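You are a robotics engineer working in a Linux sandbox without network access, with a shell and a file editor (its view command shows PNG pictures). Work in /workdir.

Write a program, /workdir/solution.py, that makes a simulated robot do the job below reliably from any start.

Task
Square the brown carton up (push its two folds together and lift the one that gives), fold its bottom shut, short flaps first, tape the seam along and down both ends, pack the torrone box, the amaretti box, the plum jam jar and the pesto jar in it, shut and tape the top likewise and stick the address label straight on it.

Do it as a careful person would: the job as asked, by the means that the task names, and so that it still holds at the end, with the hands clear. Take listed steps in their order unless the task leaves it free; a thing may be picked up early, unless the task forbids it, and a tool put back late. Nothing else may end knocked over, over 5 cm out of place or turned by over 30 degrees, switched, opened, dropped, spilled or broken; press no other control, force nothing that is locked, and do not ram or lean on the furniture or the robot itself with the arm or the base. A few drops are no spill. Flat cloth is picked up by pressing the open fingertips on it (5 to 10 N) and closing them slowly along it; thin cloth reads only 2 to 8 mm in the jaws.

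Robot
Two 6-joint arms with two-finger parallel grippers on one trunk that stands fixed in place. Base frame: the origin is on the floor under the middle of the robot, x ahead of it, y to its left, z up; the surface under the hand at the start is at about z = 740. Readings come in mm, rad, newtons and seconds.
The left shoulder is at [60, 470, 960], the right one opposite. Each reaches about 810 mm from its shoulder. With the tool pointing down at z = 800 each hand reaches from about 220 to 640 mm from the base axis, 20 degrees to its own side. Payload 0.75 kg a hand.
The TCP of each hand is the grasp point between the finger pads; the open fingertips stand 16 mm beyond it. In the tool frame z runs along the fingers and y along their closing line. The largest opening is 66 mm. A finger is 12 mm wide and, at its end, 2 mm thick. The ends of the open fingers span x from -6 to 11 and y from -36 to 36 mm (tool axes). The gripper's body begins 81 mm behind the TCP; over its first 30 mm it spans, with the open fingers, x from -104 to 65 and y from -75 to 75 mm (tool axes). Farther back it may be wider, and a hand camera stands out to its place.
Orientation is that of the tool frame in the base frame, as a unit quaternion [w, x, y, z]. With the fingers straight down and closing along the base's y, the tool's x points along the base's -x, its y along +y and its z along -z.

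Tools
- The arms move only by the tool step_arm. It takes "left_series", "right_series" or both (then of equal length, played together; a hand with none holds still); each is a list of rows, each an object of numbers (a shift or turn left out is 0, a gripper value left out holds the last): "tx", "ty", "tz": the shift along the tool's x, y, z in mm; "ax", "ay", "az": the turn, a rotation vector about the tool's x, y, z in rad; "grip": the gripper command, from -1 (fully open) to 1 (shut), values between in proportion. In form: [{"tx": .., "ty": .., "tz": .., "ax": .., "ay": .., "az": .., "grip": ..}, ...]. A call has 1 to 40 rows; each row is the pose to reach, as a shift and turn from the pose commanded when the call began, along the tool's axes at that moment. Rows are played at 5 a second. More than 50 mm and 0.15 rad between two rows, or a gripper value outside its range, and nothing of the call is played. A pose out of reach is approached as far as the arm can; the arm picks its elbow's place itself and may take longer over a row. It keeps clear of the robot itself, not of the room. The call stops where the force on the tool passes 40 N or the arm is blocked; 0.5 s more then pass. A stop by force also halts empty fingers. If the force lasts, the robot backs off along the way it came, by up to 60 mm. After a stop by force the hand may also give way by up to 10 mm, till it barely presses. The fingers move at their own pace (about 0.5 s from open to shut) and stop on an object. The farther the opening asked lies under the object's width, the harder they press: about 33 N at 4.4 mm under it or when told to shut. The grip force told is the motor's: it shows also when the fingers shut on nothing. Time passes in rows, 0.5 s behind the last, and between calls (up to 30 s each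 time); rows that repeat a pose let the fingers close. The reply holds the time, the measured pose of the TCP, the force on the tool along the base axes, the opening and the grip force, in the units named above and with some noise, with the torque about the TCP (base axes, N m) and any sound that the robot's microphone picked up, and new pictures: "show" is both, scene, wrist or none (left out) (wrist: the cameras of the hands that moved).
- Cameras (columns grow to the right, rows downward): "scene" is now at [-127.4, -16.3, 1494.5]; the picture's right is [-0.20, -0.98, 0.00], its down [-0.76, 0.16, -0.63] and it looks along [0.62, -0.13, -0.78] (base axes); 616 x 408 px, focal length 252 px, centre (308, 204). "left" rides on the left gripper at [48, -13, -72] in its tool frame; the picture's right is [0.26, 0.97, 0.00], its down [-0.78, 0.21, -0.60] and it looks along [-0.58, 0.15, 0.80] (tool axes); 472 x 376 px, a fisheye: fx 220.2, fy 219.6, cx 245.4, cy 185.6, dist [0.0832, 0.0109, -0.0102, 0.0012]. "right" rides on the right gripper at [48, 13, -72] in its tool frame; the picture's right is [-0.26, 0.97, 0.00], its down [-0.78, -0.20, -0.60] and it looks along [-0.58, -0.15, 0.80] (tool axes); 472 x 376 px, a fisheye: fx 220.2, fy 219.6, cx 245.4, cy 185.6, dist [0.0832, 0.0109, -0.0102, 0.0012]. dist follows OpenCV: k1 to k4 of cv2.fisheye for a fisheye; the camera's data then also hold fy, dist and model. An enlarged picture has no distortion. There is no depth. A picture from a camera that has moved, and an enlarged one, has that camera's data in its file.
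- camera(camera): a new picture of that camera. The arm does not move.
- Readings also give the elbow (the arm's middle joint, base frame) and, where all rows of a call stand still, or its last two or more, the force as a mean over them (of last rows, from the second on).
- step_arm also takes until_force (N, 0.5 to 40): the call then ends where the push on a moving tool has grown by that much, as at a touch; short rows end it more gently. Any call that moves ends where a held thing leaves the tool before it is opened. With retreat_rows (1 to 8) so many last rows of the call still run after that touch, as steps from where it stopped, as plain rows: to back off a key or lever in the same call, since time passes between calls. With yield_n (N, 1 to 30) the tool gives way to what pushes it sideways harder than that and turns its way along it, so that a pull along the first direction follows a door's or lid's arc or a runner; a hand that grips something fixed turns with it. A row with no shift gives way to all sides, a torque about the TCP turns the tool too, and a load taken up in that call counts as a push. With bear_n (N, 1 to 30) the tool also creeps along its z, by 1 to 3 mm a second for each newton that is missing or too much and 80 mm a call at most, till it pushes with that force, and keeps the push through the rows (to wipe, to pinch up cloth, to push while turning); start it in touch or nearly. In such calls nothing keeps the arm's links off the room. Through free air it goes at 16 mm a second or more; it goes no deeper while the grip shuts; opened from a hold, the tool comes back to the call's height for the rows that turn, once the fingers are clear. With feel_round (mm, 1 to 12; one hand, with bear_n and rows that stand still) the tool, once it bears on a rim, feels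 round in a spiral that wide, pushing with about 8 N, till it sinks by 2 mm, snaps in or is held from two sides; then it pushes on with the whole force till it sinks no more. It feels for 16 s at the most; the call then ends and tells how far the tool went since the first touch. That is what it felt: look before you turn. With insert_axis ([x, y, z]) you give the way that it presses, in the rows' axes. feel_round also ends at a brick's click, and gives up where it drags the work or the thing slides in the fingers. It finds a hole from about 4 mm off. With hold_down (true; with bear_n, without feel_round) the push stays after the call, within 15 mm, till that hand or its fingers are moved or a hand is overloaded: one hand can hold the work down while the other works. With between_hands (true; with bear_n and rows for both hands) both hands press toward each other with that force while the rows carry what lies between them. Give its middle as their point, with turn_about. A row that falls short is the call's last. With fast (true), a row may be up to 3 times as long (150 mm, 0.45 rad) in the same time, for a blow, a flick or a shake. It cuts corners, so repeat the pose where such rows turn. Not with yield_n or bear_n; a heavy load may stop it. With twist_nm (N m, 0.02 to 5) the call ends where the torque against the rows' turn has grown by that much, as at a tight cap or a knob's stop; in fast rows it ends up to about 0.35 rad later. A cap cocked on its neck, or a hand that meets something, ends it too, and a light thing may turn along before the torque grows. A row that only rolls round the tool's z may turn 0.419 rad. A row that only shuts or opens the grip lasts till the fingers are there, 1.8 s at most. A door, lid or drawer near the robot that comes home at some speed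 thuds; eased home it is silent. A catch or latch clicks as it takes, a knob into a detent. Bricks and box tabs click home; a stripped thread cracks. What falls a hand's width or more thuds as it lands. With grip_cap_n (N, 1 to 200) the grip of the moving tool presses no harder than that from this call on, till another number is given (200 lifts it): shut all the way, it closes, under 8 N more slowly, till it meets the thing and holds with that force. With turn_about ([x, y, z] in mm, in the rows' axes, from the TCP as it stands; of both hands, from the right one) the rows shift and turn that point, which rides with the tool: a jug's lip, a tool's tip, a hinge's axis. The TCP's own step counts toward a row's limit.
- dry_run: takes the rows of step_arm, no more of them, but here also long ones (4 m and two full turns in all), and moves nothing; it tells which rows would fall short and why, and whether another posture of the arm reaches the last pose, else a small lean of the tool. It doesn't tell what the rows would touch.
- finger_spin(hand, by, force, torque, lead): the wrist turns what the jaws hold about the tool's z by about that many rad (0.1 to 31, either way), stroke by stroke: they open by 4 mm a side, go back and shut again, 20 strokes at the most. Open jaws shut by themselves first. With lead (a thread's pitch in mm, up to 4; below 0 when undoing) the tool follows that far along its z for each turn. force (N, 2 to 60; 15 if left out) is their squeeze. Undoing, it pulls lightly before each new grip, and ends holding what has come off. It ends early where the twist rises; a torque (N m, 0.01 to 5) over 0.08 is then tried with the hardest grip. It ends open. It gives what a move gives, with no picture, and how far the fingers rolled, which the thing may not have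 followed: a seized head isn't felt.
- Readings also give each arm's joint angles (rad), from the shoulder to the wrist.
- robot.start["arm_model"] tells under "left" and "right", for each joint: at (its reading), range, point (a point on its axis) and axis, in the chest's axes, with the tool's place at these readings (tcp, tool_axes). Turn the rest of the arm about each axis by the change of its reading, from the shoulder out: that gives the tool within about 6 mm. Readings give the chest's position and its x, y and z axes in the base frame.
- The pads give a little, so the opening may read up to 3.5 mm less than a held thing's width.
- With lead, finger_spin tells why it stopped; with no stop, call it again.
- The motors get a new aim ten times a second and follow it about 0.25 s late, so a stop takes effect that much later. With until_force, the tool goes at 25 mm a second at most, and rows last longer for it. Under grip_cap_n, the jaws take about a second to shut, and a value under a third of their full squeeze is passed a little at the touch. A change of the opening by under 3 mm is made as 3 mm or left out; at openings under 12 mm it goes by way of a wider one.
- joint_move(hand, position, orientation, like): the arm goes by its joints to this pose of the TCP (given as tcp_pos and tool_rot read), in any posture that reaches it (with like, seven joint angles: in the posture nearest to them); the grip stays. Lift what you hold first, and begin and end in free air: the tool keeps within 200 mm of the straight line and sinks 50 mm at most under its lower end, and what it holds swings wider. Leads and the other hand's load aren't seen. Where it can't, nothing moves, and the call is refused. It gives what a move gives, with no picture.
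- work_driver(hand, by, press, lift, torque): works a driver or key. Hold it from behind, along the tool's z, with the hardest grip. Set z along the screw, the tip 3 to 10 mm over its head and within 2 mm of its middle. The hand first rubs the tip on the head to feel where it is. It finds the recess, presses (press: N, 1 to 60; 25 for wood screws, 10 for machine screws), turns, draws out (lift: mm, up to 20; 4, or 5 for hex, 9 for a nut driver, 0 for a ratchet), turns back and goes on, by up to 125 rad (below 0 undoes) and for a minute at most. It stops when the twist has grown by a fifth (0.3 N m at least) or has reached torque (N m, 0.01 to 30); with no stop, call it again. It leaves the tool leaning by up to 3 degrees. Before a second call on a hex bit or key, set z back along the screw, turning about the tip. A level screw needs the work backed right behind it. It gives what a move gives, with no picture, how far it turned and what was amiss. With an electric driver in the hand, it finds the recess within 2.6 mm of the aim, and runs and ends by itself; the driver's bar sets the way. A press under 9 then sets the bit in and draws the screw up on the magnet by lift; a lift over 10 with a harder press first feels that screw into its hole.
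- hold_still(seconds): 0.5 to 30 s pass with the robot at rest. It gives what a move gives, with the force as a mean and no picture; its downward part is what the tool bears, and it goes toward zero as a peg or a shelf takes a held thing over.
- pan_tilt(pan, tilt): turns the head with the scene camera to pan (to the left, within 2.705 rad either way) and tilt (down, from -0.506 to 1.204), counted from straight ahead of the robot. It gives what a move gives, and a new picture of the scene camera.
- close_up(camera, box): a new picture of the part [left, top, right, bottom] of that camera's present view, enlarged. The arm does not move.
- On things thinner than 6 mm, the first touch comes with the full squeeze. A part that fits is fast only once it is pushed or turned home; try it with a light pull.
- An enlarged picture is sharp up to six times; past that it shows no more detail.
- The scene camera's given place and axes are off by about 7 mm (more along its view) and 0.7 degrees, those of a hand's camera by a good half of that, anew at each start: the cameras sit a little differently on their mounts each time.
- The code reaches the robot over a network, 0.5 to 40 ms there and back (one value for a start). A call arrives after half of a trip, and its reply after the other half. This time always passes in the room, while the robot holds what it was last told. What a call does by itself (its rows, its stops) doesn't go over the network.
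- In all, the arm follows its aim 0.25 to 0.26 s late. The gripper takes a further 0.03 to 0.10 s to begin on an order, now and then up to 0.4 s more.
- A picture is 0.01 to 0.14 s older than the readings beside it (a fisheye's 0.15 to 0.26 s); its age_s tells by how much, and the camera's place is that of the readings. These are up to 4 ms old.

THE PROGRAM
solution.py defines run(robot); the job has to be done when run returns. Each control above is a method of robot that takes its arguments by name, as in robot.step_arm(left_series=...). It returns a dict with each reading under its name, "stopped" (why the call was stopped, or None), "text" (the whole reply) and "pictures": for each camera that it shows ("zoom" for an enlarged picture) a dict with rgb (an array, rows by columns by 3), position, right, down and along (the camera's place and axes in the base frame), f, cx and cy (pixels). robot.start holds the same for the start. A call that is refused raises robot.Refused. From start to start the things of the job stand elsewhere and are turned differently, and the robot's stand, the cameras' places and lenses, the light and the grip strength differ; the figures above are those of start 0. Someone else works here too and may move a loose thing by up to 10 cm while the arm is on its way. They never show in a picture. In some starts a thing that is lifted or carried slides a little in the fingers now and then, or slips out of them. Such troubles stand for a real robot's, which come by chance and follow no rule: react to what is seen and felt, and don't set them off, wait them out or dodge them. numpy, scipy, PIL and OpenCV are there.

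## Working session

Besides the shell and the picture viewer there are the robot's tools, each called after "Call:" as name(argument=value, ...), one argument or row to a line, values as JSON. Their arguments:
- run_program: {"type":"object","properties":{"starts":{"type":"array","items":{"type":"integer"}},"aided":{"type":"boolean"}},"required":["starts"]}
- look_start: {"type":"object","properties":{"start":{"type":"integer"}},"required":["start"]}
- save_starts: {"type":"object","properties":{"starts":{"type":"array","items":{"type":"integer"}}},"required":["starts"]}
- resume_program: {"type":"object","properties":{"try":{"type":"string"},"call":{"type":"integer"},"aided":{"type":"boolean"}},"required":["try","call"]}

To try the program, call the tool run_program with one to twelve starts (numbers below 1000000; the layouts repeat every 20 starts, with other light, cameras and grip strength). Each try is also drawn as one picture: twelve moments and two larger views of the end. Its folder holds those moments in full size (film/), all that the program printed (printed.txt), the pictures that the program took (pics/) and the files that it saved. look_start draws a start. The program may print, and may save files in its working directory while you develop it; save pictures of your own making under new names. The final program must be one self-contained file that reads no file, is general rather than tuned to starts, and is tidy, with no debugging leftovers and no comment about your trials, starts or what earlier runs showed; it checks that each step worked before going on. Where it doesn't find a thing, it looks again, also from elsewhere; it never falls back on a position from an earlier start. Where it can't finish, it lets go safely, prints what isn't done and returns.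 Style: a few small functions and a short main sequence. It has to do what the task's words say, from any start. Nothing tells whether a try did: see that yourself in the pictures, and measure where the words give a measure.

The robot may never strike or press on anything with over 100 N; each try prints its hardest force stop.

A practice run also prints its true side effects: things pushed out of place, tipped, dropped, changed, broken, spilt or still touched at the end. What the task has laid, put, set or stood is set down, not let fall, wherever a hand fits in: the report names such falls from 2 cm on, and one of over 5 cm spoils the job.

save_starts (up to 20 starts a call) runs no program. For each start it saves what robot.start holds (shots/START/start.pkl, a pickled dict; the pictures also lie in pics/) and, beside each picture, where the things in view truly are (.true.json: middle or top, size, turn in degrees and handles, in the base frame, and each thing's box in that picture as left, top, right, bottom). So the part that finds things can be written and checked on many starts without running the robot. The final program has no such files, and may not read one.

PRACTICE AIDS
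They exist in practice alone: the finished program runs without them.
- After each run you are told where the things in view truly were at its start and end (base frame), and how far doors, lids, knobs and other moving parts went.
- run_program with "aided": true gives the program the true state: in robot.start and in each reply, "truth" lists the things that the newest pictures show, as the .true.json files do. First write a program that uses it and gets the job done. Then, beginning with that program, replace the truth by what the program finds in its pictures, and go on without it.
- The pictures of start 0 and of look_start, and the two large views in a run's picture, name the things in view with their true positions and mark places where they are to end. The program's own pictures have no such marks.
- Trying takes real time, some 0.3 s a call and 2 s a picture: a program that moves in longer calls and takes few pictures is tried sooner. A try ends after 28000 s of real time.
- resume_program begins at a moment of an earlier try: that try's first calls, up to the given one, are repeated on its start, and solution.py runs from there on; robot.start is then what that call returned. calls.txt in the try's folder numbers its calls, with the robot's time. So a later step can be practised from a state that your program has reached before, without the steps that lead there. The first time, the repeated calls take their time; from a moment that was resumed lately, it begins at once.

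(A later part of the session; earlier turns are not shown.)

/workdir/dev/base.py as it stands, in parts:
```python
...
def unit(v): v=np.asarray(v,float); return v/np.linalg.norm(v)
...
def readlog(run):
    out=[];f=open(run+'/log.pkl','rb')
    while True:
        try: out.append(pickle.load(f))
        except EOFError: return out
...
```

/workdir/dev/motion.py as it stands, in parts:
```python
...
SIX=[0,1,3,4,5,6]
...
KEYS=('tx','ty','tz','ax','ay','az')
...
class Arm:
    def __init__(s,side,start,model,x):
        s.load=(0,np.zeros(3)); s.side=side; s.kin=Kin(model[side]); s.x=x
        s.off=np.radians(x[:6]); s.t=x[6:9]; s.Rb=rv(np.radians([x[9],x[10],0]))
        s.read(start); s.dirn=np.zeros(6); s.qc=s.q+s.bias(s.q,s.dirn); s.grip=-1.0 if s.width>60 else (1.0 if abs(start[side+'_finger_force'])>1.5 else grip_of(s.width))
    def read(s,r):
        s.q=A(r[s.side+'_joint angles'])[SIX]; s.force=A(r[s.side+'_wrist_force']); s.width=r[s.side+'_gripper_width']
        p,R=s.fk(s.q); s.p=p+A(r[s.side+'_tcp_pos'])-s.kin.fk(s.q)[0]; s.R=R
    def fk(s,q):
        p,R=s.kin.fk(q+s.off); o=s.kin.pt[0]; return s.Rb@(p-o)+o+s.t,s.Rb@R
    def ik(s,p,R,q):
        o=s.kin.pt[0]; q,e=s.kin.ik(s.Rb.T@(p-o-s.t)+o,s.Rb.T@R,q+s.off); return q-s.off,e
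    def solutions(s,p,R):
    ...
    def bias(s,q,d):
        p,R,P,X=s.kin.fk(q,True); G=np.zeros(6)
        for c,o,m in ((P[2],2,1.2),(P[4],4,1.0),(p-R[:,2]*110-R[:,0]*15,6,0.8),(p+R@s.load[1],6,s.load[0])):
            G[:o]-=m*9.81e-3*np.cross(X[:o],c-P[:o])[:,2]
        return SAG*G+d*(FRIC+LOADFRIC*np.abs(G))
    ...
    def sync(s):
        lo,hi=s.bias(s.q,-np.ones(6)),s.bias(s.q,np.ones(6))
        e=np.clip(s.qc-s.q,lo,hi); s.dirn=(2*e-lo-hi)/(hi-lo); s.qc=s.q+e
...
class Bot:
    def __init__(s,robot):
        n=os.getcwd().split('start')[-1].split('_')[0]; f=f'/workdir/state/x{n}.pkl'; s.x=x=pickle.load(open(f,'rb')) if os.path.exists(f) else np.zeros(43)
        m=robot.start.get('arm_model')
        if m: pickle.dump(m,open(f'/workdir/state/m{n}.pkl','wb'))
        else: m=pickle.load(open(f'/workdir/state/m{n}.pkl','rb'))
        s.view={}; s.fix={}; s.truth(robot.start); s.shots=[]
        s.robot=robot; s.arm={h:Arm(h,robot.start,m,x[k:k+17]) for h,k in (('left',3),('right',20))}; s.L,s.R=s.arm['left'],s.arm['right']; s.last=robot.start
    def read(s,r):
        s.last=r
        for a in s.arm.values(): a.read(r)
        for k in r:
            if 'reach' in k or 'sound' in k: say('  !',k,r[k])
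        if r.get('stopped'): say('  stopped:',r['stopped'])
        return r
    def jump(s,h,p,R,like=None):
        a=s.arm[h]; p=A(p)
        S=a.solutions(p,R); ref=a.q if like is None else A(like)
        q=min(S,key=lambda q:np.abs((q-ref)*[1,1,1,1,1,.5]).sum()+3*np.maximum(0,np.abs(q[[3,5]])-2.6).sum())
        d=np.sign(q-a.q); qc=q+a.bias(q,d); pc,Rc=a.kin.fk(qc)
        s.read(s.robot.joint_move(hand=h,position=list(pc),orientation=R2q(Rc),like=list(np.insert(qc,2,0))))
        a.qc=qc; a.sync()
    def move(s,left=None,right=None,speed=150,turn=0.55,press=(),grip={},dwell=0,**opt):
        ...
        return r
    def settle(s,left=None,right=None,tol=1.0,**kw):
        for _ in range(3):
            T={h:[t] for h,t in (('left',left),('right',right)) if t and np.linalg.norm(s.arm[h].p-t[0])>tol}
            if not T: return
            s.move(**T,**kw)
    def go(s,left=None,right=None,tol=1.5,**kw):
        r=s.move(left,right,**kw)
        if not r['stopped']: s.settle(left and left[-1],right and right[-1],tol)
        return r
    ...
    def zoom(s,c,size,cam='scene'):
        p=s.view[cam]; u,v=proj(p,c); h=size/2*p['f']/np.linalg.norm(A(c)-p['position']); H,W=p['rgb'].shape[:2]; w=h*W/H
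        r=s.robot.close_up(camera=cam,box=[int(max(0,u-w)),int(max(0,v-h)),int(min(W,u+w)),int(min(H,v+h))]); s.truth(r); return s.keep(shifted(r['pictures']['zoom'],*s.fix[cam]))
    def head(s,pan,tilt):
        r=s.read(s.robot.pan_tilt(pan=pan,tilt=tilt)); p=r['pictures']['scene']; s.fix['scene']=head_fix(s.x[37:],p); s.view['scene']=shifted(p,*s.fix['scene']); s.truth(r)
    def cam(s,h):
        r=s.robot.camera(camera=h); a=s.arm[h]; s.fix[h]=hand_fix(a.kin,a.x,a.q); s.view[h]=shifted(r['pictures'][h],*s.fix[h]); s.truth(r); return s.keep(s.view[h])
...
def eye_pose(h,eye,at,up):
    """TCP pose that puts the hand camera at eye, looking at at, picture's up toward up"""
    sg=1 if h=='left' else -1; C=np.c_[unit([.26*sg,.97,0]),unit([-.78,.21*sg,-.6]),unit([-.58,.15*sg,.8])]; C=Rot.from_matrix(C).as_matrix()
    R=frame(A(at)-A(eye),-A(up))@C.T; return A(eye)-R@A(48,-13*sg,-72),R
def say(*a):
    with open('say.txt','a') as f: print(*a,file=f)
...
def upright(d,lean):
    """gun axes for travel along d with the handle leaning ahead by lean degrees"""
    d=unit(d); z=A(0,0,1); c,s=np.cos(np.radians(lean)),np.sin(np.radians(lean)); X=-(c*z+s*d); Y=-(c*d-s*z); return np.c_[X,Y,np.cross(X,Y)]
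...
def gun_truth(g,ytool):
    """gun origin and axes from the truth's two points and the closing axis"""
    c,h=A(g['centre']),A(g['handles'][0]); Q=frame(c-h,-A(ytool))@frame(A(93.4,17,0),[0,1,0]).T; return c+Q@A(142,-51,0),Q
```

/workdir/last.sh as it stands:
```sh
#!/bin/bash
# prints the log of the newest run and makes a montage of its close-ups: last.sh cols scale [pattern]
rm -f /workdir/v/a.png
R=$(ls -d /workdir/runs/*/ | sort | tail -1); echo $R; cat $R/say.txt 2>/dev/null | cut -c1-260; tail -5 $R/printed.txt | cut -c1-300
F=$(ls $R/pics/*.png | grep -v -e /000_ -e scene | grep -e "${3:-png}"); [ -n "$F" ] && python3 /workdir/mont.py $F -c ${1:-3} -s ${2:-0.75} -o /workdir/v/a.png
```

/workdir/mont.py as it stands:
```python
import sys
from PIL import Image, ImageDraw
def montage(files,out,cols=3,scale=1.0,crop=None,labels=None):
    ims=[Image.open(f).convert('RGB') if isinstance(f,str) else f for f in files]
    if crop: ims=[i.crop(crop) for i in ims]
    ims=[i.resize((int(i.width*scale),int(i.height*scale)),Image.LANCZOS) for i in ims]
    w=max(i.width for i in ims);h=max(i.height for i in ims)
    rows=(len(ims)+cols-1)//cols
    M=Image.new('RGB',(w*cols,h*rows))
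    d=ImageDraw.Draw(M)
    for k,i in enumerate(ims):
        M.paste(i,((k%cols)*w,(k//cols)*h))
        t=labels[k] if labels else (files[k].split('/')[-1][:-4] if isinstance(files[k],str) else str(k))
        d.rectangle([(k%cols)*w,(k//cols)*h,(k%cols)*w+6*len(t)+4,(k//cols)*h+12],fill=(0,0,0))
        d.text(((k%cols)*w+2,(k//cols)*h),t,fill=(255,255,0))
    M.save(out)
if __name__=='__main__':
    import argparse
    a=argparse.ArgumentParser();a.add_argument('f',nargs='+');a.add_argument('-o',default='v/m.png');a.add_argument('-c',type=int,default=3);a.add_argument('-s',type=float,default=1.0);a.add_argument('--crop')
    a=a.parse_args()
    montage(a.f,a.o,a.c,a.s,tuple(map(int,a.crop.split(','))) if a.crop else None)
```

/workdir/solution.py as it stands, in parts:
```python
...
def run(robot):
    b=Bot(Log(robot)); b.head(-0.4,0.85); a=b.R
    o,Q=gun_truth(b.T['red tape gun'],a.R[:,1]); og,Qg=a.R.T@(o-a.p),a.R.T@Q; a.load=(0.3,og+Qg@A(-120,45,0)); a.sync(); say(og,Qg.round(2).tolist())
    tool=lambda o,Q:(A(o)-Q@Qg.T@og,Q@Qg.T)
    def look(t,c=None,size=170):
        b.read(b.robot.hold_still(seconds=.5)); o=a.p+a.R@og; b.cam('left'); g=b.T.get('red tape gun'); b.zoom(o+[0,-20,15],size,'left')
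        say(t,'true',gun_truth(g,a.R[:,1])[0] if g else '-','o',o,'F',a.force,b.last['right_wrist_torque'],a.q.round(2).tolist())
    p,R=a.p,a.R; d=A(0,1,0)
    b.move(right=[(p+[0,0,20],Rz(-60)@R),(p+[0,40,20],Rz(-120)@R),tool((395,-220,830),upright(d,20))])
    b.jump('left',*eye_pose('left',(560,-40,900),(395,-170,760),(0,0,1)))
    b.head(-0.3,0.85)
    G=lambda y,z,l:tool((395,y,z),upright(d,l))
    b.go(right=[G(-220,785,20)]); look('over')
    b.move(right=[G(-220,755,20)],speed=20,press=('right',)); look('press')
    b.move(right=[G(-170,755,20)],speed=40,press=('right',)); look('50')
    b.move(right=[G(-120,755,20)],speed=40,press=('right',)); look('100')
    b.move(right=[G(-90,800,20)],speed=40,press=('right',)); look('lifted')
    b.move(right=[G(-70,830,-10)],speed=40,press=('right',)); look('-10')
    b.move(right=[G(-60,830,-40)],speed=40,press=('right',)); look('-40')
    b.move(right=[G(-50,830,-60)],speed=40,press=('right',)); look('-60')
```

Call:
resume_program(
  try="020_start14",
  call=16,
  aided=true,
)

```text
start 14: the program crashed; ended at 31 s after 2 calls; force stops 0; side effects: gift gun is still touched; picture: runs/021_start14/film.png
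truly, at the start (base frame, mm): brown carton middle [395.0, -20.0, 742.0], turned -90.0 degrees; torrone box middle [360.0, 195.0, 755.0], turned -89.0 degrees; brown carton inside top [345.0, -20.0, 823.0], turned -90.0 degrees; amaretti box middle [443.0, 190.0, 758.0], turned -89.0 degrees; plum jam jar middle [271.0, 140.0, 770.0], turned -75.0 degrees; pesto jar middle [370.0, 320.0, 770.0], turned 120.0 degrees; address label middle [555.0, 190.0, 815.0], turned -90.0 degrees; brown carton left bottom flap middle [303.0, 15.0, 748.0], turned to 0.0 degrees (shut 90.0, open 0.0); brown carton front bottom flap middle [299.0, -20.0, 742.0], turned to 0.0 degrees (shut 90.0, open 0.0); brown carton back bottom flap middle [299.0, -180.0, 751.0], turned to 0.0 degrees (shut 90.0, open 0.0); brown carton left wall middle [395.0, 15.0, 748.0], turned to 2.0 degrees (shut 90.0, open 0.0); brown carton back wall middle [395.0, -180.0, 751.0], turned to 178.0 degrees (shut 90.0, open 0.0); brown carton left top flap middle [487.0, 15.0, 748.0], turned to 0.0 degrees (shut 90.0, open 0.0); brown carton front top flap middle [491.0, -20.0, 742.0], turned to 0.0 degrees (shut 90.0, open 0.0); label feeder middle [581.0, 190.0, 777.0], turned -90.0 degrees; brown carton back top flap middle [491.0, -180.0, 751.0], turned to 0.0 degrees (shut 90.0, open 0.0)
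truly, at the end (base frame, mm): brown carton middle [395.0, -20.0, 742.0], turned -90.0 degrees; torrone box middle [360.0, 195.0, 755.0], turned -89.0 degrees; brown carton inside top [345.0, -20.0, 823.0], turned -90.0 degrees; amaretti box middle [443.0, 190.0, 758.0], turned -89.0 degrees; plum jam jar middle [271.0, 140.0, 770.0], turned -75.0 degrees; pesto jar middle [370.0, 320.0, 770.0], turned 120.0 degrees; address label middle [555.0, 190.0, 815.0], turned -90.0 degrees; red tape gun middle [398.0, -217.0, 988.0], turned -85.0 degrees; brown carton back wall middle [395.0, -180.0, 751.0], turned to 178.0 degrees (shut 90.0, open 0.0); brown carton back bottom flap middle [299.0, -180.0, 751.0], turned to 0.0 degrees (shut 90.0, open 0.0); brown carton back top flap middle [491.0, -180.0, 751.0], turned to 0.0 degrees (shut 90.0, open 0.0); brown carton front bottom flap middle [299.0, -20.0, 742.0], turned to 0.0 degrees (shut 90.0, open 0.0); brown carton left wall middle [395.0, 15.0, 748.0], turned to 2.0 degrees (shut 90.0, open 0.0); brown carton front top flap middle [491.0, -20.0, 742.0], turned to 0.0 degrees (shut 90.0, open 0.0); brown carton left bottom flap middle [303.0, 15.0, 748.0], turned to 0.0 degrees (shut 90.0, open 0.0); brown carton left top flap middle [487.0, 15.0, 748.0], turned to 0.0 degrees (shut 90.0, open 0.0)
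truly, parts that move: brown carton left bottom flap turns from 90 (shut) to 0 (open) degrees: 0 at the start, 0 to 0 on the way, 0 at the end; brown carton front bottom flap turns from 90 (shut) to 0 (open) degrees: 0 at the start, 0 to 0 on the way, 0 at the end; brown carton back bottom flap turns from 90 (shut) to 0 (open) degrees: 0 at the start, 0 to 0 on the way, 0 at the end; brown carton left wall turns from 90 (shut) to 0 (open) degrees: 2 at the start, 2 to 2 on the way, 2 at the end; brown carton back wall turns from 90 (shut) to 0 (open) degrees: 178 at the start, 178 to 178 on the way, 178 at the end; brown carton left top flap turns from 90 (shut) to 0 (open) degrees: 0 at the start, 0 to 0 on the way, 0 at the end; brown carton front top flap turns from 90 (shut) to 0 (open) degrees: 0 at the start, 0 to 0 on the way, 0 at the end; brown carton back top flap turns from 90 (shut) to 0 (open) degrees: 0 at the start, 0 to 0 on the way, 0 at the end
Traceback (most recent call last):
  File "solution.py", line 12, in run
    b.jump('left',*eye_pose('left',(560,-40,900),(395,-170,760),(0,0,1)))
    ~~~~~~^^^^^^^^^^^^^^^^^^^^^^^^^^^^^^^^^^^^^^^^^^^^^^^^^^^^^^^^^^^^^^^
  File "/workdir/dev/motion.py", line 69, in jump
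    q=min(S,key=lambda q:np.abs((q-ref)*[1,1,1,1,1,.5]).sum()+3*np.maximum(0,np.abs(q[[3,5]])-2.6).sum())
ValueError: min() iterable argument is empty
```

```bash
cd /workdir && ./last.sh 4 0.7 zoom
```

```text
/workdir/runs/021_start14/
[157.5  34.4 103.9] [[0.85, 0.01, 0.53], [0.01, -1.0, 0.0], [0.53, 0.0, -0.85]]
    b.jump('left',*eye_pose('left',(560,-40,900),(395,-170,760),(0,0,1)))
    ~~~~~~^^^^^^^^^^^^^^^^^^^^^^^^^^^^^^^^^^^^^^^^^^^^^^^^^^^^^^^^^^^^^^^
  File "/workdir/dev/motion.py", line 69, in jump
    q=min(S,key=lambda q:np.abs((q-ref)*[1,1,1,1,1,.5]).sum()+3*np.maximum(0,np.abs(q[[3,5]])-2.6).sum())
ValueError: min() iterable argument is empty
```

View /workdir/v/a.png

```text
The path /workdir/v/a.png does not exist. Please provide a valid path.
```

```bash
cd /workdir && cat > dev/fake.py <<'E'
"""python3 dev/fake.py RUN CALL | START : plays solution.py on a purely kinematic robot"""
import sys,os,runpy; sys.path.insert(0,'/workdir/dev')
from motion import *
class Fake:
    class Refused(Exception): pass
    def __init__(s,start,n,T):
        s.start=start; m=start.get('arm_model') or pickle.load(open(f'/workdir/state/m{n}.pkl','rb')); s.T=T; s.t=0
        s.arm={h:Arm(h,start,m,np.zeros(17)) for h in m if h in('left','right')}; s.n=0; s.pics=pickle.load(open(f'/workdir/shots/{int(n)%20}/start.pkl','rb'))['pictures']
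    def reply(s,pics=()):
        r={'time':s.t,'stopped':None,'text':'','truth':s.T,'pictures':{k:dict(s.pics[v]) for k,v in pics}}; s.n+=1
        for h,a in s.arm.items():
            p,R=a.kin.fk(a.q); r.update({h+'_joint angles':list(np.insert(a.q,2,0)),h+'_tcp_pos':list(p),h+'_wrist_force':[0,0,0],h+'_wrist_torque':[0,0,0],h+'_gripper_width':a.width,h+'_finger_force':0})
        return r
    def to(s,h,p,R,q):
        a=s.arm[h]; a.qc,e=a.kin.ik(p,R,q); d=np.clip((a.qc-q)/.004,-1,1); a.q=a.qc-a.bias(a.qc,d*.5)
    def step_arm(s,**k):
        for h,a in s.arm.items():
            rows=k.get(h+'_series')
            if not rows: continue
            assert len(rows)<=40; p0,R0=a.kin.fk(a.qc); last=np.zeros(6); f=3 if k.get('fast') else 1
            for r in rows:
                v=A([r.get(x,0) for x in KEYS]); assert np.linalg.norm((v-last)[:3])<=50*f and np.linalg.norm(lg(rv(v[3:])@rv(last[3:]).T))<=.15*f,('row too long',v-last); last=v
                s.to(h,p0+R0@v[:3],R0@rv(v[3:]),a.qc)
                if 'grip' in r: a.width=33*(1-r['grip'])
            n=len(rows)
        s.t+=n/5+.5; return s.reply()
    def joint_move(s,hand,position,orientation,like): s.to(hand,A(position),q2R(orientation),A(like)[SIX]); s.t+=2.5; return s.reply()
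    def hold_still(s,seconds): s.t+=seconds; return s.reply()
    def pan_tilt(s,**k): return s.reply([('scene','scene')])
    def camera(s,camera): return s.reply([(camera,camera)])
    def close_up(s,camera,box): return s.reply([('zoom','scene')])
if len(sys.argv)>2:
    run='/workdir/runs/'+sys.argv[1]; n=run.split('start')[-1].split('_')[0]; L=[l for l in readlog(run) if l[2]]; tot=len(open(run+'/calls.txt').read().strip().split('\n')); k=int(sys.argv[2])-tot+len(L)-1; start=L[k][2]
    T={t['name']:t for l in L[:k+3] for t in l[2].get('truth',[])}
else: n=sys.argv[1]; start=pickle.load(open(f'/workdir/shots/{int(n)%20}/start.pkl','rb')); T={}
for f in glob.glob(f'/workdir/shots/{int(n)%20}/pics/*.true.json'):
    j=json.load(open(f))
    for t in (j if isinstance(j,list) else j.get('things',[])): T.setdefault(t['name'],t)
d=f'/tmp/fake_start{n}'; os.system(f'rm -rf {d}; mkdir -p {d}'); os.chdir(d); os.environ['FAKE']='1'
F=Fake(start,n,list(T.values())); runpy.run_path('/workdir/solution.py')['run'](F); print('fake ok',F.n,'calls %.0f s'%F.t)
E
head -c 300 shots/14/pics/000_scene.true.json; echo
python3 - <<'E'
s=open('/workdir/solution.py').read()
s=s.replace("(560,-40,900),(395,-170,760)","(300,20,900),(395,-170,760)")
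open('/workdir/solution.py','w').write(s)
E
python3 dev/fake.py 021_start14 18 2>&1 | tail -3;  python3 dev/fake.py 020_start14 16 2>&1 | tail -3; tail -3 runs/021_start14/calls.txt
```

```text
{"time_s": 0.0, "things": [{"name": "brown carton", "centre": [395.0, -20.0, 742.0], "size": [230.0, 111.0, 4.0], "yaw": -90.0, "tilt": 0, "foot_top_z": [740.0, 743.0]}, {"name": "torrone box", "centre": [360.0, 195.0, 755.0], "size": [130.0, 45.0, 30.0], "yaw": -89.0, "tilt": 0, "foot_top_z": [740.
    if e>3: raise RuntimeError(f'unreachable {s.side} {p} {e:.1f} {q1.round(2).tolist()}')
            ^^^^^^^^^^^^^^^^^^^^^^^^^^^^^^^^^^^^^^^^^^^^^^^^^^^^^^^^^^^^^^^^^^^^^^^^^^^^^^
RuntimeError: unreachable right [ 391.5 -181.5 1046.9] 13.8 [0.99, 0.76, 0.79, -0.93, 2.24, 1.57]
    if e>3: raise RuntimeError(f'unreachable {s.side} {p} {e:.1f} {q1.round(2).tolist()}')
            ^^^^^^^^^^^^^^^^^^^^^^^^^^^^^^^^^^^^^^^^^^^^^^^^^^^^^^^^^^^^^^^^^^^^^^^^^^^^^^
RuntimeError: unreachable right [ 389.9 -201.   958.6] 24.3 [0.89, -0.0, 2.38, -2.12, 0.6, 3.03]
16 23.1 s hold_still
17 24.1 s pan_tilt
18 31.5 s step_arm
```

```bash
cd /workdir && sed -i 's/d=A(0,1,0)/d=A(-.45,1,0)/; s/G=lambda y,z,l:tool((395,y,z),upright(d,l))/G=lambda y,z,l:tool((395-.45*(y+170),y,z),upright(d,l))/; s/tool((395,-220,830)/tool((417,-220,830)/; s/(300,20,900),(395,-170,760)/(480,20,880),(395,-170,760)/' solution.py && python3 dev/fake.py 020_start14 16 2>&1 | tail -3; cat /tmp/fake_start14/say.txt | cut -c1-200
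```

```text
  File "/workdir/dev/motion.py", line 69, in jump
    q=min(S,key=lambda q:np.abs((q-ref)*[1,1,1,1,1,.5]).sum()+3*np.maximum(0,np.abs(q[[3,5]])-2.6).sum())
ValueError: min() iterable argument is empty
[157.8  34.7 103.7] [[0.85, 0.01, 0.53], [0.01, -1.0, 0.0], [0.53, 0.0, -0.85]]
```

```bash
cd /workdir && python3 - <<'E'
s=open('dev/motion.py').read()
s=s.replace("    def settle(s,","""    def aim(s,h,eye,at):
        a=s.arm[h]; v=unit(A(at)-A(eye))
        for r in (0,30,-30,60,-60,90,-90,120,-120,150,-150,180):
            p,R=eye_pose(h,eye,at,rv(v*np.radians(r))@A(1e-3,0,1))
            if (p+R[:,2]*16)[2]>770 and a.solutions(p,R): return s.jump(h,p,R)
        raise RuntimeError('no aim')
    def settle(s,""")
open('dev/motion.py','w').write(s)
E
sed -i "s/b.jump('left',\*eye_pose('left',(480,20,880),(395,-170,760),(0,0,1)))/b.aim('left',(490,-10,870),(395,-170,760))/" solution.py;  python3 dev/fake.py 020_start14 16 2>&1 | tail -3; cat /tmp/fake_start14/say.txt | cut -c1-200
```

```text
    if e>3: raise RuntimeError(f'unreachable {s.side} {p} {e:.1f} {q1.round(2).tolist()}')
            ^^^^^^^^^^^^^^^^^^^^^^^^^^^^^^^^^^^^^^^^^^^^^^^^^^^^^^^^^^^^^^^^^^^^^^^^^^^^^^
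RuntimeError: unreachable right [ 386.6 -164.6  983.4] 27.5 [0.79, -0.06, 2.29, -2.63, 0.23, 3.03]
[157.8  34.7 103.7] [[0.85, 0.01, 0.53], [0.01, -1.0, 0.0], [0.53, 0.0, -0.85]]
over true [ 532.5 -302.4  896.9] o [ 420.6 -217.1  791.1] F [0. 0. 0.] [0, 0, 0] [0.94, 0.01, 2.21, -1.6, 0.65, 1.59]
press true [ 532.2 -302.7  896.4] o [ 416.8 -221.9  753.1] F [0. 0. 0.] [0, 0, 0] [0.95, 0.09, 2.26, -1.75, 0.67, 1.79]
50 true [ 532.2 -302.7  896.4] o [ 396.3 -168.3  756.1] F [0. 0. 0.] [0, 0, 0] [1.09, 0.17, 2.13, -1.59, 0.77, 1.7]
100 true [ 532.2 -302.7  896.4] o [ 373.5 -118.3  756. ] F [0. 0. 0.] [0, 0, 0] [1.21, 0.27, 1.99, -1.46, 0.86, 1.63]
lifted true [ 532.6 -302.2  897.1] o [360.7 -85.7 809.1] F [0. 0. 0.] [0, 0, 0] [1.27, 0.23, 1.84, -1.29, 0.94, 1.42]
-10 true [ 548.  -292.8  924.9] o [350.3 -70.2 833.1] F [0. 0. 0.] [0, 0, 0] [0.97, -0.06, 2.14, -1.39, 0.42, 1.8]
```

```bash
cd /workdir && sed -i 's/d=A(-.45,1,0)/d=A(0,1,0)/; s/395-.45\*(y+170)/395/; s/tool((417,-220,830)/tool((395,-220,830)/; /look(.-60.)/d' solution.py && python3 dev/fake.py 020_start14 16 2>&1 | tail -1
```

```text
RuntimeError: unreachable right [ 389.9 -201.   958.6] 24.3 [0.89, -0.0, 2.38, -2.12, 0.6, 3.03]
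```

```bash
cd /workdir && sed -i "s/G(-60,830,-40)/G(-40,850,-25)/" solution.py && python3 dev/fake.py 020_start14 16 2>&1 | tail -1
```

```text
fake ok 35 calls 28 s
```

Call:
resume_program(
  try="020_start14",
  call=16,
  aided=true,
)

```text
start 14: the program ran to its end; ended at 57 s after 33 calls; force stops 0; side effects: gift gun is still touched; gift carton left is still touched; picture: runs/022_start14/film.png
truly, at the start (base frame, mm): brown carton middle [395.0, -20.0, 742.0], turned -90.0 degrees; torrone box middle [360.0, 195.0, 755.0], turned -89.0 degrees; brown carton inside top [345.0, -20.0, 823.0], turned -90.0 degrees; amaretti box middle [443.0, 190.0, 758.0], turned -89.0 degrees; plum jam jar middle [271.0, 140.0, 770.0], turned -75.0 degrees; pesto jar middle [370.0, 320.0, 770.0], turned 120.0 degrees; address label middle [555.0, 190.0, 815.0], turned -90.0 degrees; brown carton left bottom flap middle [303.0, 15.0, 748.0], turned to 0.0 degrees (shut 90.0, open 0.0); brown carton front bottom flap middle [299.0, -20.0, 742.0], turned to 0.0 degrees (shut 90.0, open 0.0); brown carton back bottom flap middle [299.0, -180.0, 751.0], turned to 0.0 degrees (shut 90.0, open 0.0); brown carton left wall middle [395.0, 15.0, 748.0], turned to 2.0 degrees (shut 90.0, open 0.0); brown carton back wall middle [395.0, -180.0, 751.0], turned to 178.0 degrees (shut 90.0, open 0.0); brown carton left top flap middle [487.0, 15.0, 748.0], turned to 0.0 degrees (shut 90.0, open 0.0); brown carton front top flap middle [491.0, -20.0, 742.0], turned to 0.0 degrees (shut 90.0, open 0.0); label feeder middle [581.0, 190.0, 777.0], turned -90.0 degrees; brown carton back top flap middle [491.0, -180.0, 751.0], turned to 0.0 degrees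 (shut 90.0, open 0.0)
truly, at the end (base frame, mm): brown carton middle [395.0, -26.0, 742.0], turned -90.0 degrees; torrone box middle [360.0, 195.0, 755.0], turned -89.0 degrees; brown carton inside top [345.0, -26.0, 823.0], turned -90.0 degrees; amaretti box middle [443.0, 190.0, 758.0], turned -89.0 degrees; plum jam jar middle [271.0, 140.0, 770.0], turned -75.0 degrees; pesto jar middle [370.0, 320.0, 770.0], turned 120.0 degrees; address label middle [555.0, 190.0, 815.0], turned -90.0 degrees; red tape gun middle [392.0, -151.0, 949.0], turned 105.0 degrees; brown carton front top flap middle [491.0, -26.0, 742.0], turned to 0.0 degrees (shut 90.0, open 0.0); brown carton left top flap middle [487.0, 9.0, 748.0], turned to 0.0 degrees (shut 90.0, open 0.0); brown carton left wall middle [394.0, 9.0, 748.0], turned to 2.0 degrees (shut 90.0, open 0.0); brown carton back top flap middle [491.0, -186.0, 751.0], turned to 0.0 degrees (shut 90.0, open 0.0); brown carton back wall middle [395.0, -186.0, 751.0], turned to 178.0 degrees (shut 90.0, open 0.0); brown carton front bottom flap middle [298.0, -27.0, 742.0], turned to 0.0 degrees (shut 90.0, open 0.0); brown carton left bottom flap middle [302.0, 9.0, 748.0], turned to 0.0 degrees (shut 90.0, open 0.0); brown carton back bottom flap middle [299.0, -186.0, 751.0], turned to 0.0 degrees (shut 90.0, open 0.0)
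truly, parts that move: brown carton left bottom flap turns from 90 (shut) to 0 (open) degrees: 0 at the start, 0 to 0 on the way, 0 at the end; brown carton front bottom flap turns from 90 (shut) to 0 (open) degrees: 0 at the start, 0 to 0 on the way, 0 at the end; brown carton back bottom flap turns from 90 (shut) to 0 (open) degrees: 0 at the start, 0 to 0 on the way, 0 at the end; brown carton left wall turns from 90 (shut) to 0 (open) degrees: 2 at the start, 2 to 2 on the way, 2 at the end; brown carton back wall turns from 90 (shut) to 0 (open) degrees: 178 at the start, 178 to 178 on the way, 178 at the end; brown carton left top flap turns from 90 (shut) to 0 (open) degrees: 0 at the start, 0 to 0 on the way, 0 at the end; brown carton front top flap turns from 90 (shut) to 0 (open) degrees: 0 at the start, 0 to 0 on the way, 0 at the end; brown carton back top flap turns from 90 (shut) to 0 (open) degrees: 0 at the start, 0 to 0 on the way, 0 at the end
```

```bash
cd /workdir && ./last.sh 4 0.7 zoom
```

```text
/workdir/runs/022_start14/
[157.5  34.4 103.9] [[0.85, 0.01, 0.53], [0.01, -1.0, 0.0], [0.53, 0.0, -0.85]]
over true [ 397.  -220.9  783.2] o [ 396.2 -220.7  783.1] F [ 0.8  2.1 -4.5] [0.27, 0.02, -0.11] [1.09, 0.19, 1.99, -1.26, 1.11, 1.6]
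press true [ 401.  -220.3  764.2] o [ 404.3 -219.5  764.9] F [0.3 1.3 9.3] [-0.25, 0.2, -0.03] [1.09, 0.24, 2.01, -1.33, 1.09, 1.69]
50 true [ 401.6 -176.4  764.3] o [ 405.8 -174.7  764.7] F [-1.9 -7.3  5.3] [-0.31, 0.0, 0.1] [1.14, 0.36, 1.82, -1.26, 1.17, 1.62]
100 true [ 400.5 -124.1  764.2] o [ 405.4 -123.2  764.5] F [-2.1 -9.1  3.7] [-0.31, 0.01, 0.03] [1.19, 0.49, 1.6, -1.2, 1.23, 1.54]
lifted true [392.4 -99.4 794.3] o [396.1 -98.3 794.4] F [ -3.7 -11.4  -5.8] [0.02, 0.04, 0.05] [1.21, 0.52, 1.42, -1.11, 1.32, 1.39]
-10 true [389.5 -73.6 823.2] o [394.3 -71.5 824.9] F [ 3.8  7.8 -3.7] [-0.04, 0.06, -0.11] [1.09, 0.11, 1.94, -1.24, 0.88, 1.94]
-40 true [378.  -53.3 834.9] o [393.4 -46.3 839.4] F [ 3.5  5.2 -6.4] [-0.34, 0.19, -0.05] [1.02, 0.03, 2.1, -1.44, 0.69, 2.31]
```

View /workdir/v/a.png

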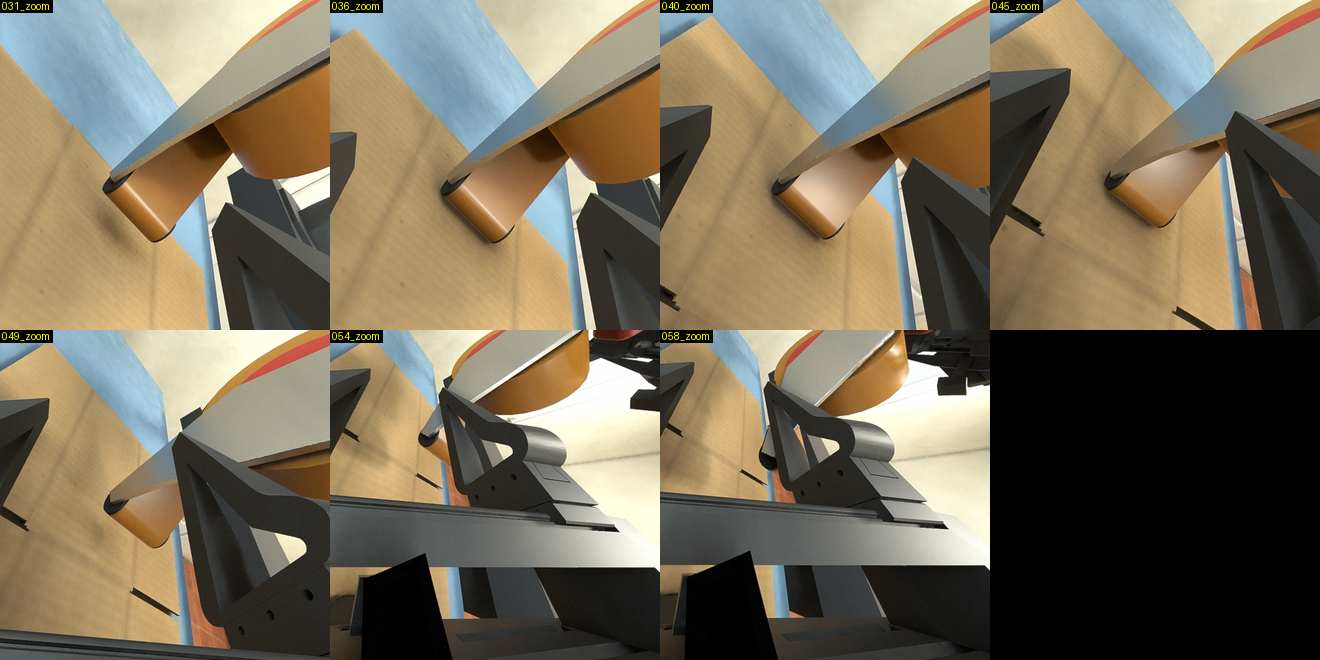

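```bash
cd /workdir && ls runs/022_start14/film runs/022_start14/pics | tr '\n' ' '; python3 mont.py runs/022_start14/pics/039_left.png runs/022_start14/pics/044_left.png $(ls runs/022_start14/film/* | tail -1) -c 3 -s 1 -o v/a.png
```

```text
runs/022_start14/film: 00_22s.png 01_24s.png 02_24s.png 03_31s.png 04_36s.png 05_36s.png 06_42s.png 07_42s.png 08_47s.png 09_54s.png 10_54s.png 11_57s.png  runs/022_start14/pics: 022_scene.json 022_scene.png 026_scene.json 026_scene.png 030_left.json 030_left.png 031_zoom.json 031_zoom.png 035_left.json 035_left.png 036_zoom.json 036_zoom.png 039_left.json 039_left.png 040_zoom.json 040_zoom.png 044_left.json 044_left.png 045_zoom.json 045_zoom.png 048_left.json 048_left.png 049_zoom.json 049_zoom.png 053_left.json 053_left.png 054_zoom.json 054_zoom.png 057_left.json 057_left.png 058_zoom.json 058_zoom.png 
```

View /workdir/v/a.png

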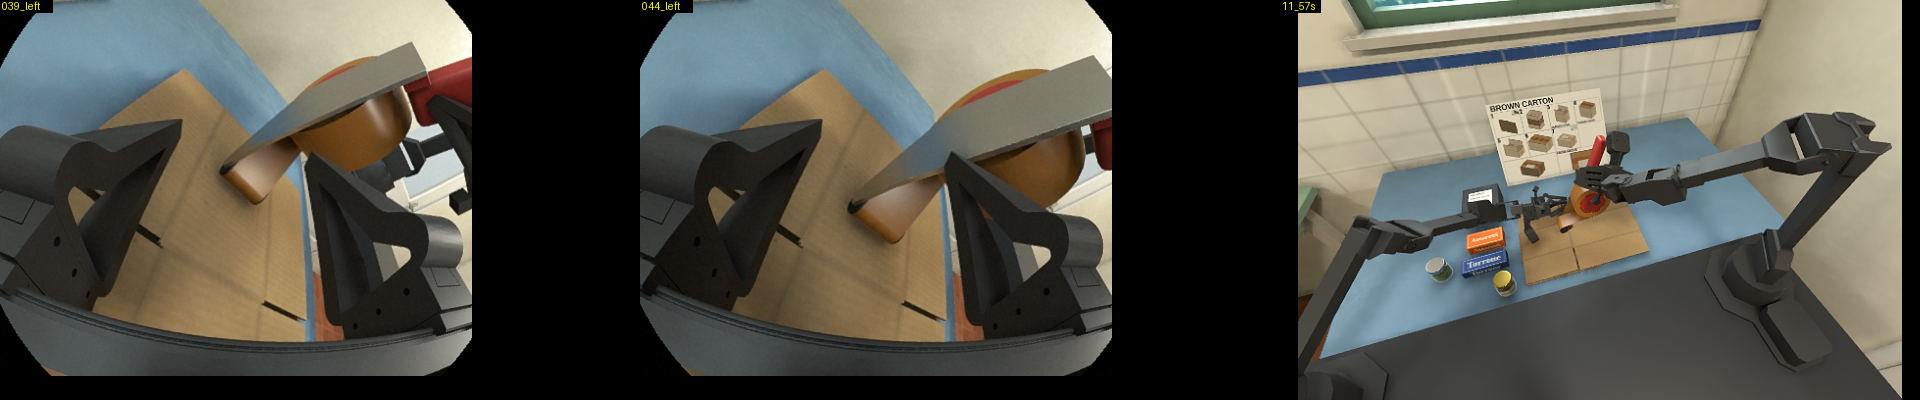

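```bash
cd /workdir && cat > solution.py <<'E'
import sys; sys.path.insert(0,'/workdir/dev')
from motion import *
def run(robot):
    b=Bot(Log(robot)); b.head(-0.4,0.85); a=b.R
    o,Q=gun_truth(b.T['red tape gun'],a.R[:,1]); og,Qg=a.R.T@(o-a.p),a.R.T@Q; a.load=(0.3,og+Qg@A(-120,45,0)); a.sync()
    tool=lambda o,Q:(A(o)-Q@Qg.T@og,Q@Qg.T)
    def look(t,c=None,size=150):
        b.read(b.robot.hold_still(seconds=.5)); o=a.p+a.R@og; b.zoom(o+[0,-10,10],size); g=b.T.get('red tape gun')
        say(t,'true',gun_truth(g,a.R[:,1])[0] if g else '-','o',o,'roll %.1f'%np.degrees((a.R@Qg)[2,2]),'F',a.force,b.last['right_wrist_torque'])
    p,R=a.p,a.R; d=A(0,1,0)
    b.move(right=[(p+[0,0,20],Rz(-60)@R),(p+[0,40,20],Rz(-120)@R),tool((395,-220,830),upright(d,20))])
    b.head(-0.3,0.85)
    G=lambda y,z,l:tool((395,y,z),upright(d,l))
    for y,l in ((-250,42),(-200,65),(-150,0),(-80,-30)):
        b.go(right=[G(y,785,l)]); b.go(right=[G(y,768,l)],speed=30)
        b.move(right=[G(y,760,l)],speed=20,press=('right',),dwell=8); look(('press',l))
        b.move(right=[G(y+25,760,l)],speed=15,press=('right',))
        b.move(right=[G(y+35,795,l)],speed=30); look('lifted')
E
python3 dev/fake.py 020_start14 16 2>&1 | tail -1
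```

```text
RuntimeError: unreachable right [ 391.3 -202.7  931.8] 5.3 [0.91, 0.08, 2.37, -2.08, 0.66, 3.03]
```

```bash
cd /workdir && sed -i 's/(-80,-30)/(-80,-20)/' solution.py && python3 dev/fake.py 020_start14 16 2>&1 | tail -1
```

```text
fake ok 63 calls 68 s
```

Call:
resume_program(
  try="020_start14",
  call=16,
  aided=true,
)

```text
start 14: the program ran to its end; ended at 88 s after 50 calls; force stops 0; side effects: gift gun is still touched; picture: runs/023_start14/film.png
truly, at the start (base frame, mm): brown carton middle [395.0, -20.0, 742.0], turned -90.0 degrees; torrone box middle [360.0, 195.0, 755.0], turned -89.0 degrees; brown carton inside top [345.0, -20.0, 823.0], turned -90.0 degrees; amaretti box middle [443.0, 190.0, 758.0], turned -89.0 degrees; plum jam jar middle [271.0, 140.0, 770.0], turned -75.0 degrees; pesto jar middle [370.0, 320.0, 770.0], turned 120.0 degrees; address label middle [555.0, 190.0, 815.0], turned -90.0 degrees; brown carton left bottom flap middle [303.0, 15.0, 748.0], turned to 0.0 degrees (shut 90.0, open 0.0); brown carton front bottom flap middle [299.0, -20.0, 742.0], turned to 0.0 degrees (shut 90.0, open 0.0); brown carton back bottom flap middle [299.0, -180.0, 751.0], turned to 0.0 degrees (shut 90.0, open 0.0); brown carton left wall middle [395.0, 15.0, 748.0], turned to 2.0 degrees (shut 90.0, open 0.0); brown carton back wall middle [395.0, -180.0, 751.0], turned to 178.0 degrees (shut 90.0, open 0.0); brown carton left top flap middle [487.0, 15.0, 748.0], turned to 0.0 degrees (shut 90.0, open 0.0); brown carton front top flap middle [491.0, -20.0, 742.0], turned to 0.0 degrees (shut 90.0, open 0.0); label feeder middle [581.0, 190.0, 777.0], turned -90.0 degrees; brown carton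 back top flap middle [491.0, -180.0, 751.0], turned to 0.0 degrees (shut 90.0, open 0.0)
truly, at the end (base frame, mm): brown carton middle [395.0, -20.0, 742.0], turned -90.0 degrees; torrone box middle [360.0, 195.0, 755.0], turned -89.0 degrees; brown carton inside top [345.0, -20.0, 823.0], turned -90.0 degrees; amaretti box middle [443.0, 190.0, 758.0], turned -89.0 degrees; plum jam jar middle [271.0, 140.0, 770.0], turned -75.0 degrees; pesto jar middle [370.0, 320.0, 770.0], turned 120.0 degrees; address label middle [555.0, 190.0, 815.0], turned -90.0 degrees; red tape gun middle [396.0, -140.0, 910.0], turned 91.0 degrees; brown carton back wall middle [395.0, -180.0, 751.0], turned to 178.0 degrees (shut 90.0, open 0.0); brown carton back bottom flap middle [299.0, -180.0, 751.0], turned to 0.0 degrees (shut 90.0, open 0.0); brown carton back top flap middle [491.0, -180.0, 751.0], turned to 0.0 degrees (shut 90.0, open 0.0); brown carton left wall middle [395.0, 15.0, 748.0], turned to 2.0 degrees (shut 90.0, open 0.0); brown carton front bottom flap middle [299.0, -20.0, 742.0], turned to 0.0 degrees (shut 90.0, open 0.0); brown carton front top flap middle [491.0, -20.0, 742.0], turned to 0.0 degrees (shut 90.0, open 0.0); brown carton left bottom flap middle [303.0, 15.0, 748.0], turned to 0.0 degrees (shut 90.0, open 0.0); brown carton left top flap middle [487.0, 15.0, 748.0], turned to 0.0 degrees (shut 90.0, open 0.0)
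truly, parts that move: brown carton left bottom flap turns from 90 (shut) to 0 (open) degrees: 0 at the start, 0 to 0 on the way, 0 at the end; brown carton front bottom flap turns from 90 (shut) to 0 (open) degrees: 0 at the start, 0 to 0 on the way, 0 at the end; brown carton back bottom flap turns from 90 (shut) to 0 (open) degrees: 0 at the start, 0 to 0 on the way, 0 at the end; brown carton left wall turns from 90 (shut) to 0 (open) degrees: 2 at the start, 2 to 2 on the way, 2 at the end; brown carton back wall turns from 90 (shut) to 0 (open) degrees: 178 at the start, 178 to 178 on the way, 178 at the end; brown carton left top flap turns from 90 (shut) to 0 (open) degrees: 0 at the start, 0 to 0 on the way, 0 at the end; brown carton front top flap turns from 90 (shut) to 0 (open) degrees: 0 at the start, 0 to 0 on the way, 0 at the end; brown carton back top flap turns from 90 (shut) to 0 (open) degrees: 0 at the start, 0 to 0 on the way, 0 at the end
```

```bash
cd /workdir && ./last.sh 4 0.6 zoom
```

```text
/workdir/runs/023_start14/
('press', 42) true [ 397.2 -250.1  760.2] o [ 396.6 -250.5  760.6] roll -0.2 F [-0.6  0.2  0.8] [-0.06, 0.14, -0.12]
lifted true [ 396.2 -216.   792.5] o [ 395.6 -215.9  793.1] roll -0.0 F [ 0.5 -0.7 -8.9] [0.42, -0.08, 0.12]
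('press', 65) true [ 396.6 -199.3  763. ] o [ 397.  -199.3  762.8] roll -0.5 F [-2.4 -5.5  0.2] [-0.03, 0.05, -0.05]
lifted true [ 396.3 -165.3  798. ] o [ 396.  -165.3  797.4] roll -0.2 F [ 1.3  3.2 -7.4] [0.33, -0.04, -0.01]
('press', 0) true [ 398.2 -145.4  764.6] o [ 399.2 -147.7  764.9] roll -0.9 F [ 0.6 -0.4  4.9] [0.18, 0.23, 0.04]
lifted true [ 395.9 -116.6  792.4] o [ 395.9 -117.7  793. ] roll -0.0 F [ 1.9  0.7 -8.3] [0.16, -0.02, 0.12]
('press', -20) true [399.7 -79.6 764. ] o [400.  -80.2 765. ] roll -0.7 F [ 0.5 -0.3  4.1] [0.41, 0.21, 0.07]
lifted true [394.2 -43.6 794. ] o [396.8 -46.3 793.6] roll -0.3 F [ 1.1 -0.3 -8.7] [0.06, 0.04, 0.1]
```

View /workdir/v/a.png

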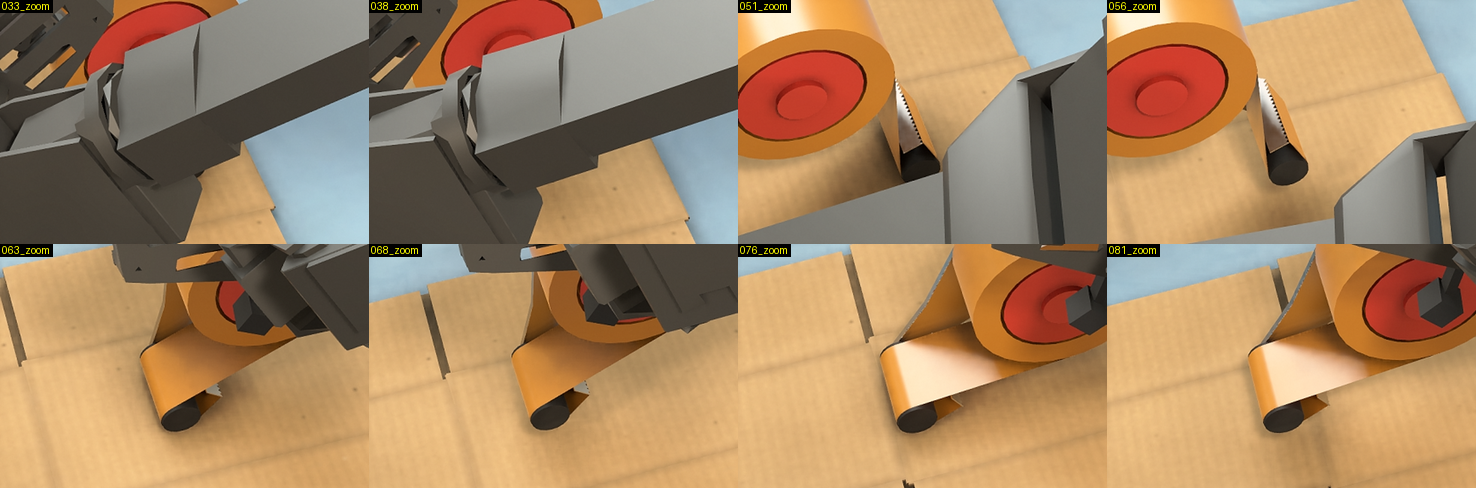

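```bash
cd /workdir && cat > solution.py <<'E'
import sys; sys.path.insert(0,'/workdir/dev')
from motion import *
def run(robot):
    b=Bot(Log(robot)); b.head(-0.4,0.85); a=b.R
    o,Q=gun_truth(b.T['red tape gun'],a.R[:,1]); og,Qg=a.R.T@(o-a.p),a.R.T@Q; a.load=(0.3,og+Qg@A(-120,45,0)); a.sync()
    tool=lambda o,Q:(A(o)-Q@Qg.T@og,Q@Qg.T)
    def look(t,c=None,size=170):
        b.read(b.robot.hold_still(seconds=.5)); o=a.p+a.R@og; b.cam('left'); b.zoom(o+[10,0,10],size,'left'); g=b.T.get('red tape gun')
        say(t,'true',gun_truth(g,a.R[:,1])[0] if g else '-','o',o,'roll %.1f'%np.degrees((a.R@Qg)[2,2]),'F',a.force,b.last['right_wrist_torque'])
    p,R=a.p,a.R; d=A(-1,0,0)
    b.move(right=[(p+[0,0,20],Rz(-60)@R),tool((395,-150,830),upright(d,20))])
    b.aim('left',(480,200,950),(385,15,760))
    G=lambda x,z,l,y=15:tool((x,y,z),upright(d,l))
    for x,l,dz in ((390,20,6),(390,42,14)):
        b.go(right=[G(x,785,l)]); b.go(right=[G(x,768,l)],speed=30)
        b.move(right=[G(x,762-dz,l)],speed=20,press=('right',),dwell=8); look(('press',l))
        b.move(right=[G(x-25,762-dz,l)],speed=15,press=('right',)); look('25')
        b.move(right=[G(x-60,762-dz,l)],speed=15,press=('right',))
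        b.move(right=[G(x-70,795,l)],speed=30); look('lifted')
E
python3 dev/fake.py 020_start14 16 2>&1 | tail -1
```

```text
RuntimeError: unreachable right [287.1  10.9 970.2] 6.5 [1.05, 0.21, 2.01, 2.35, 0.31, -3.07]
```

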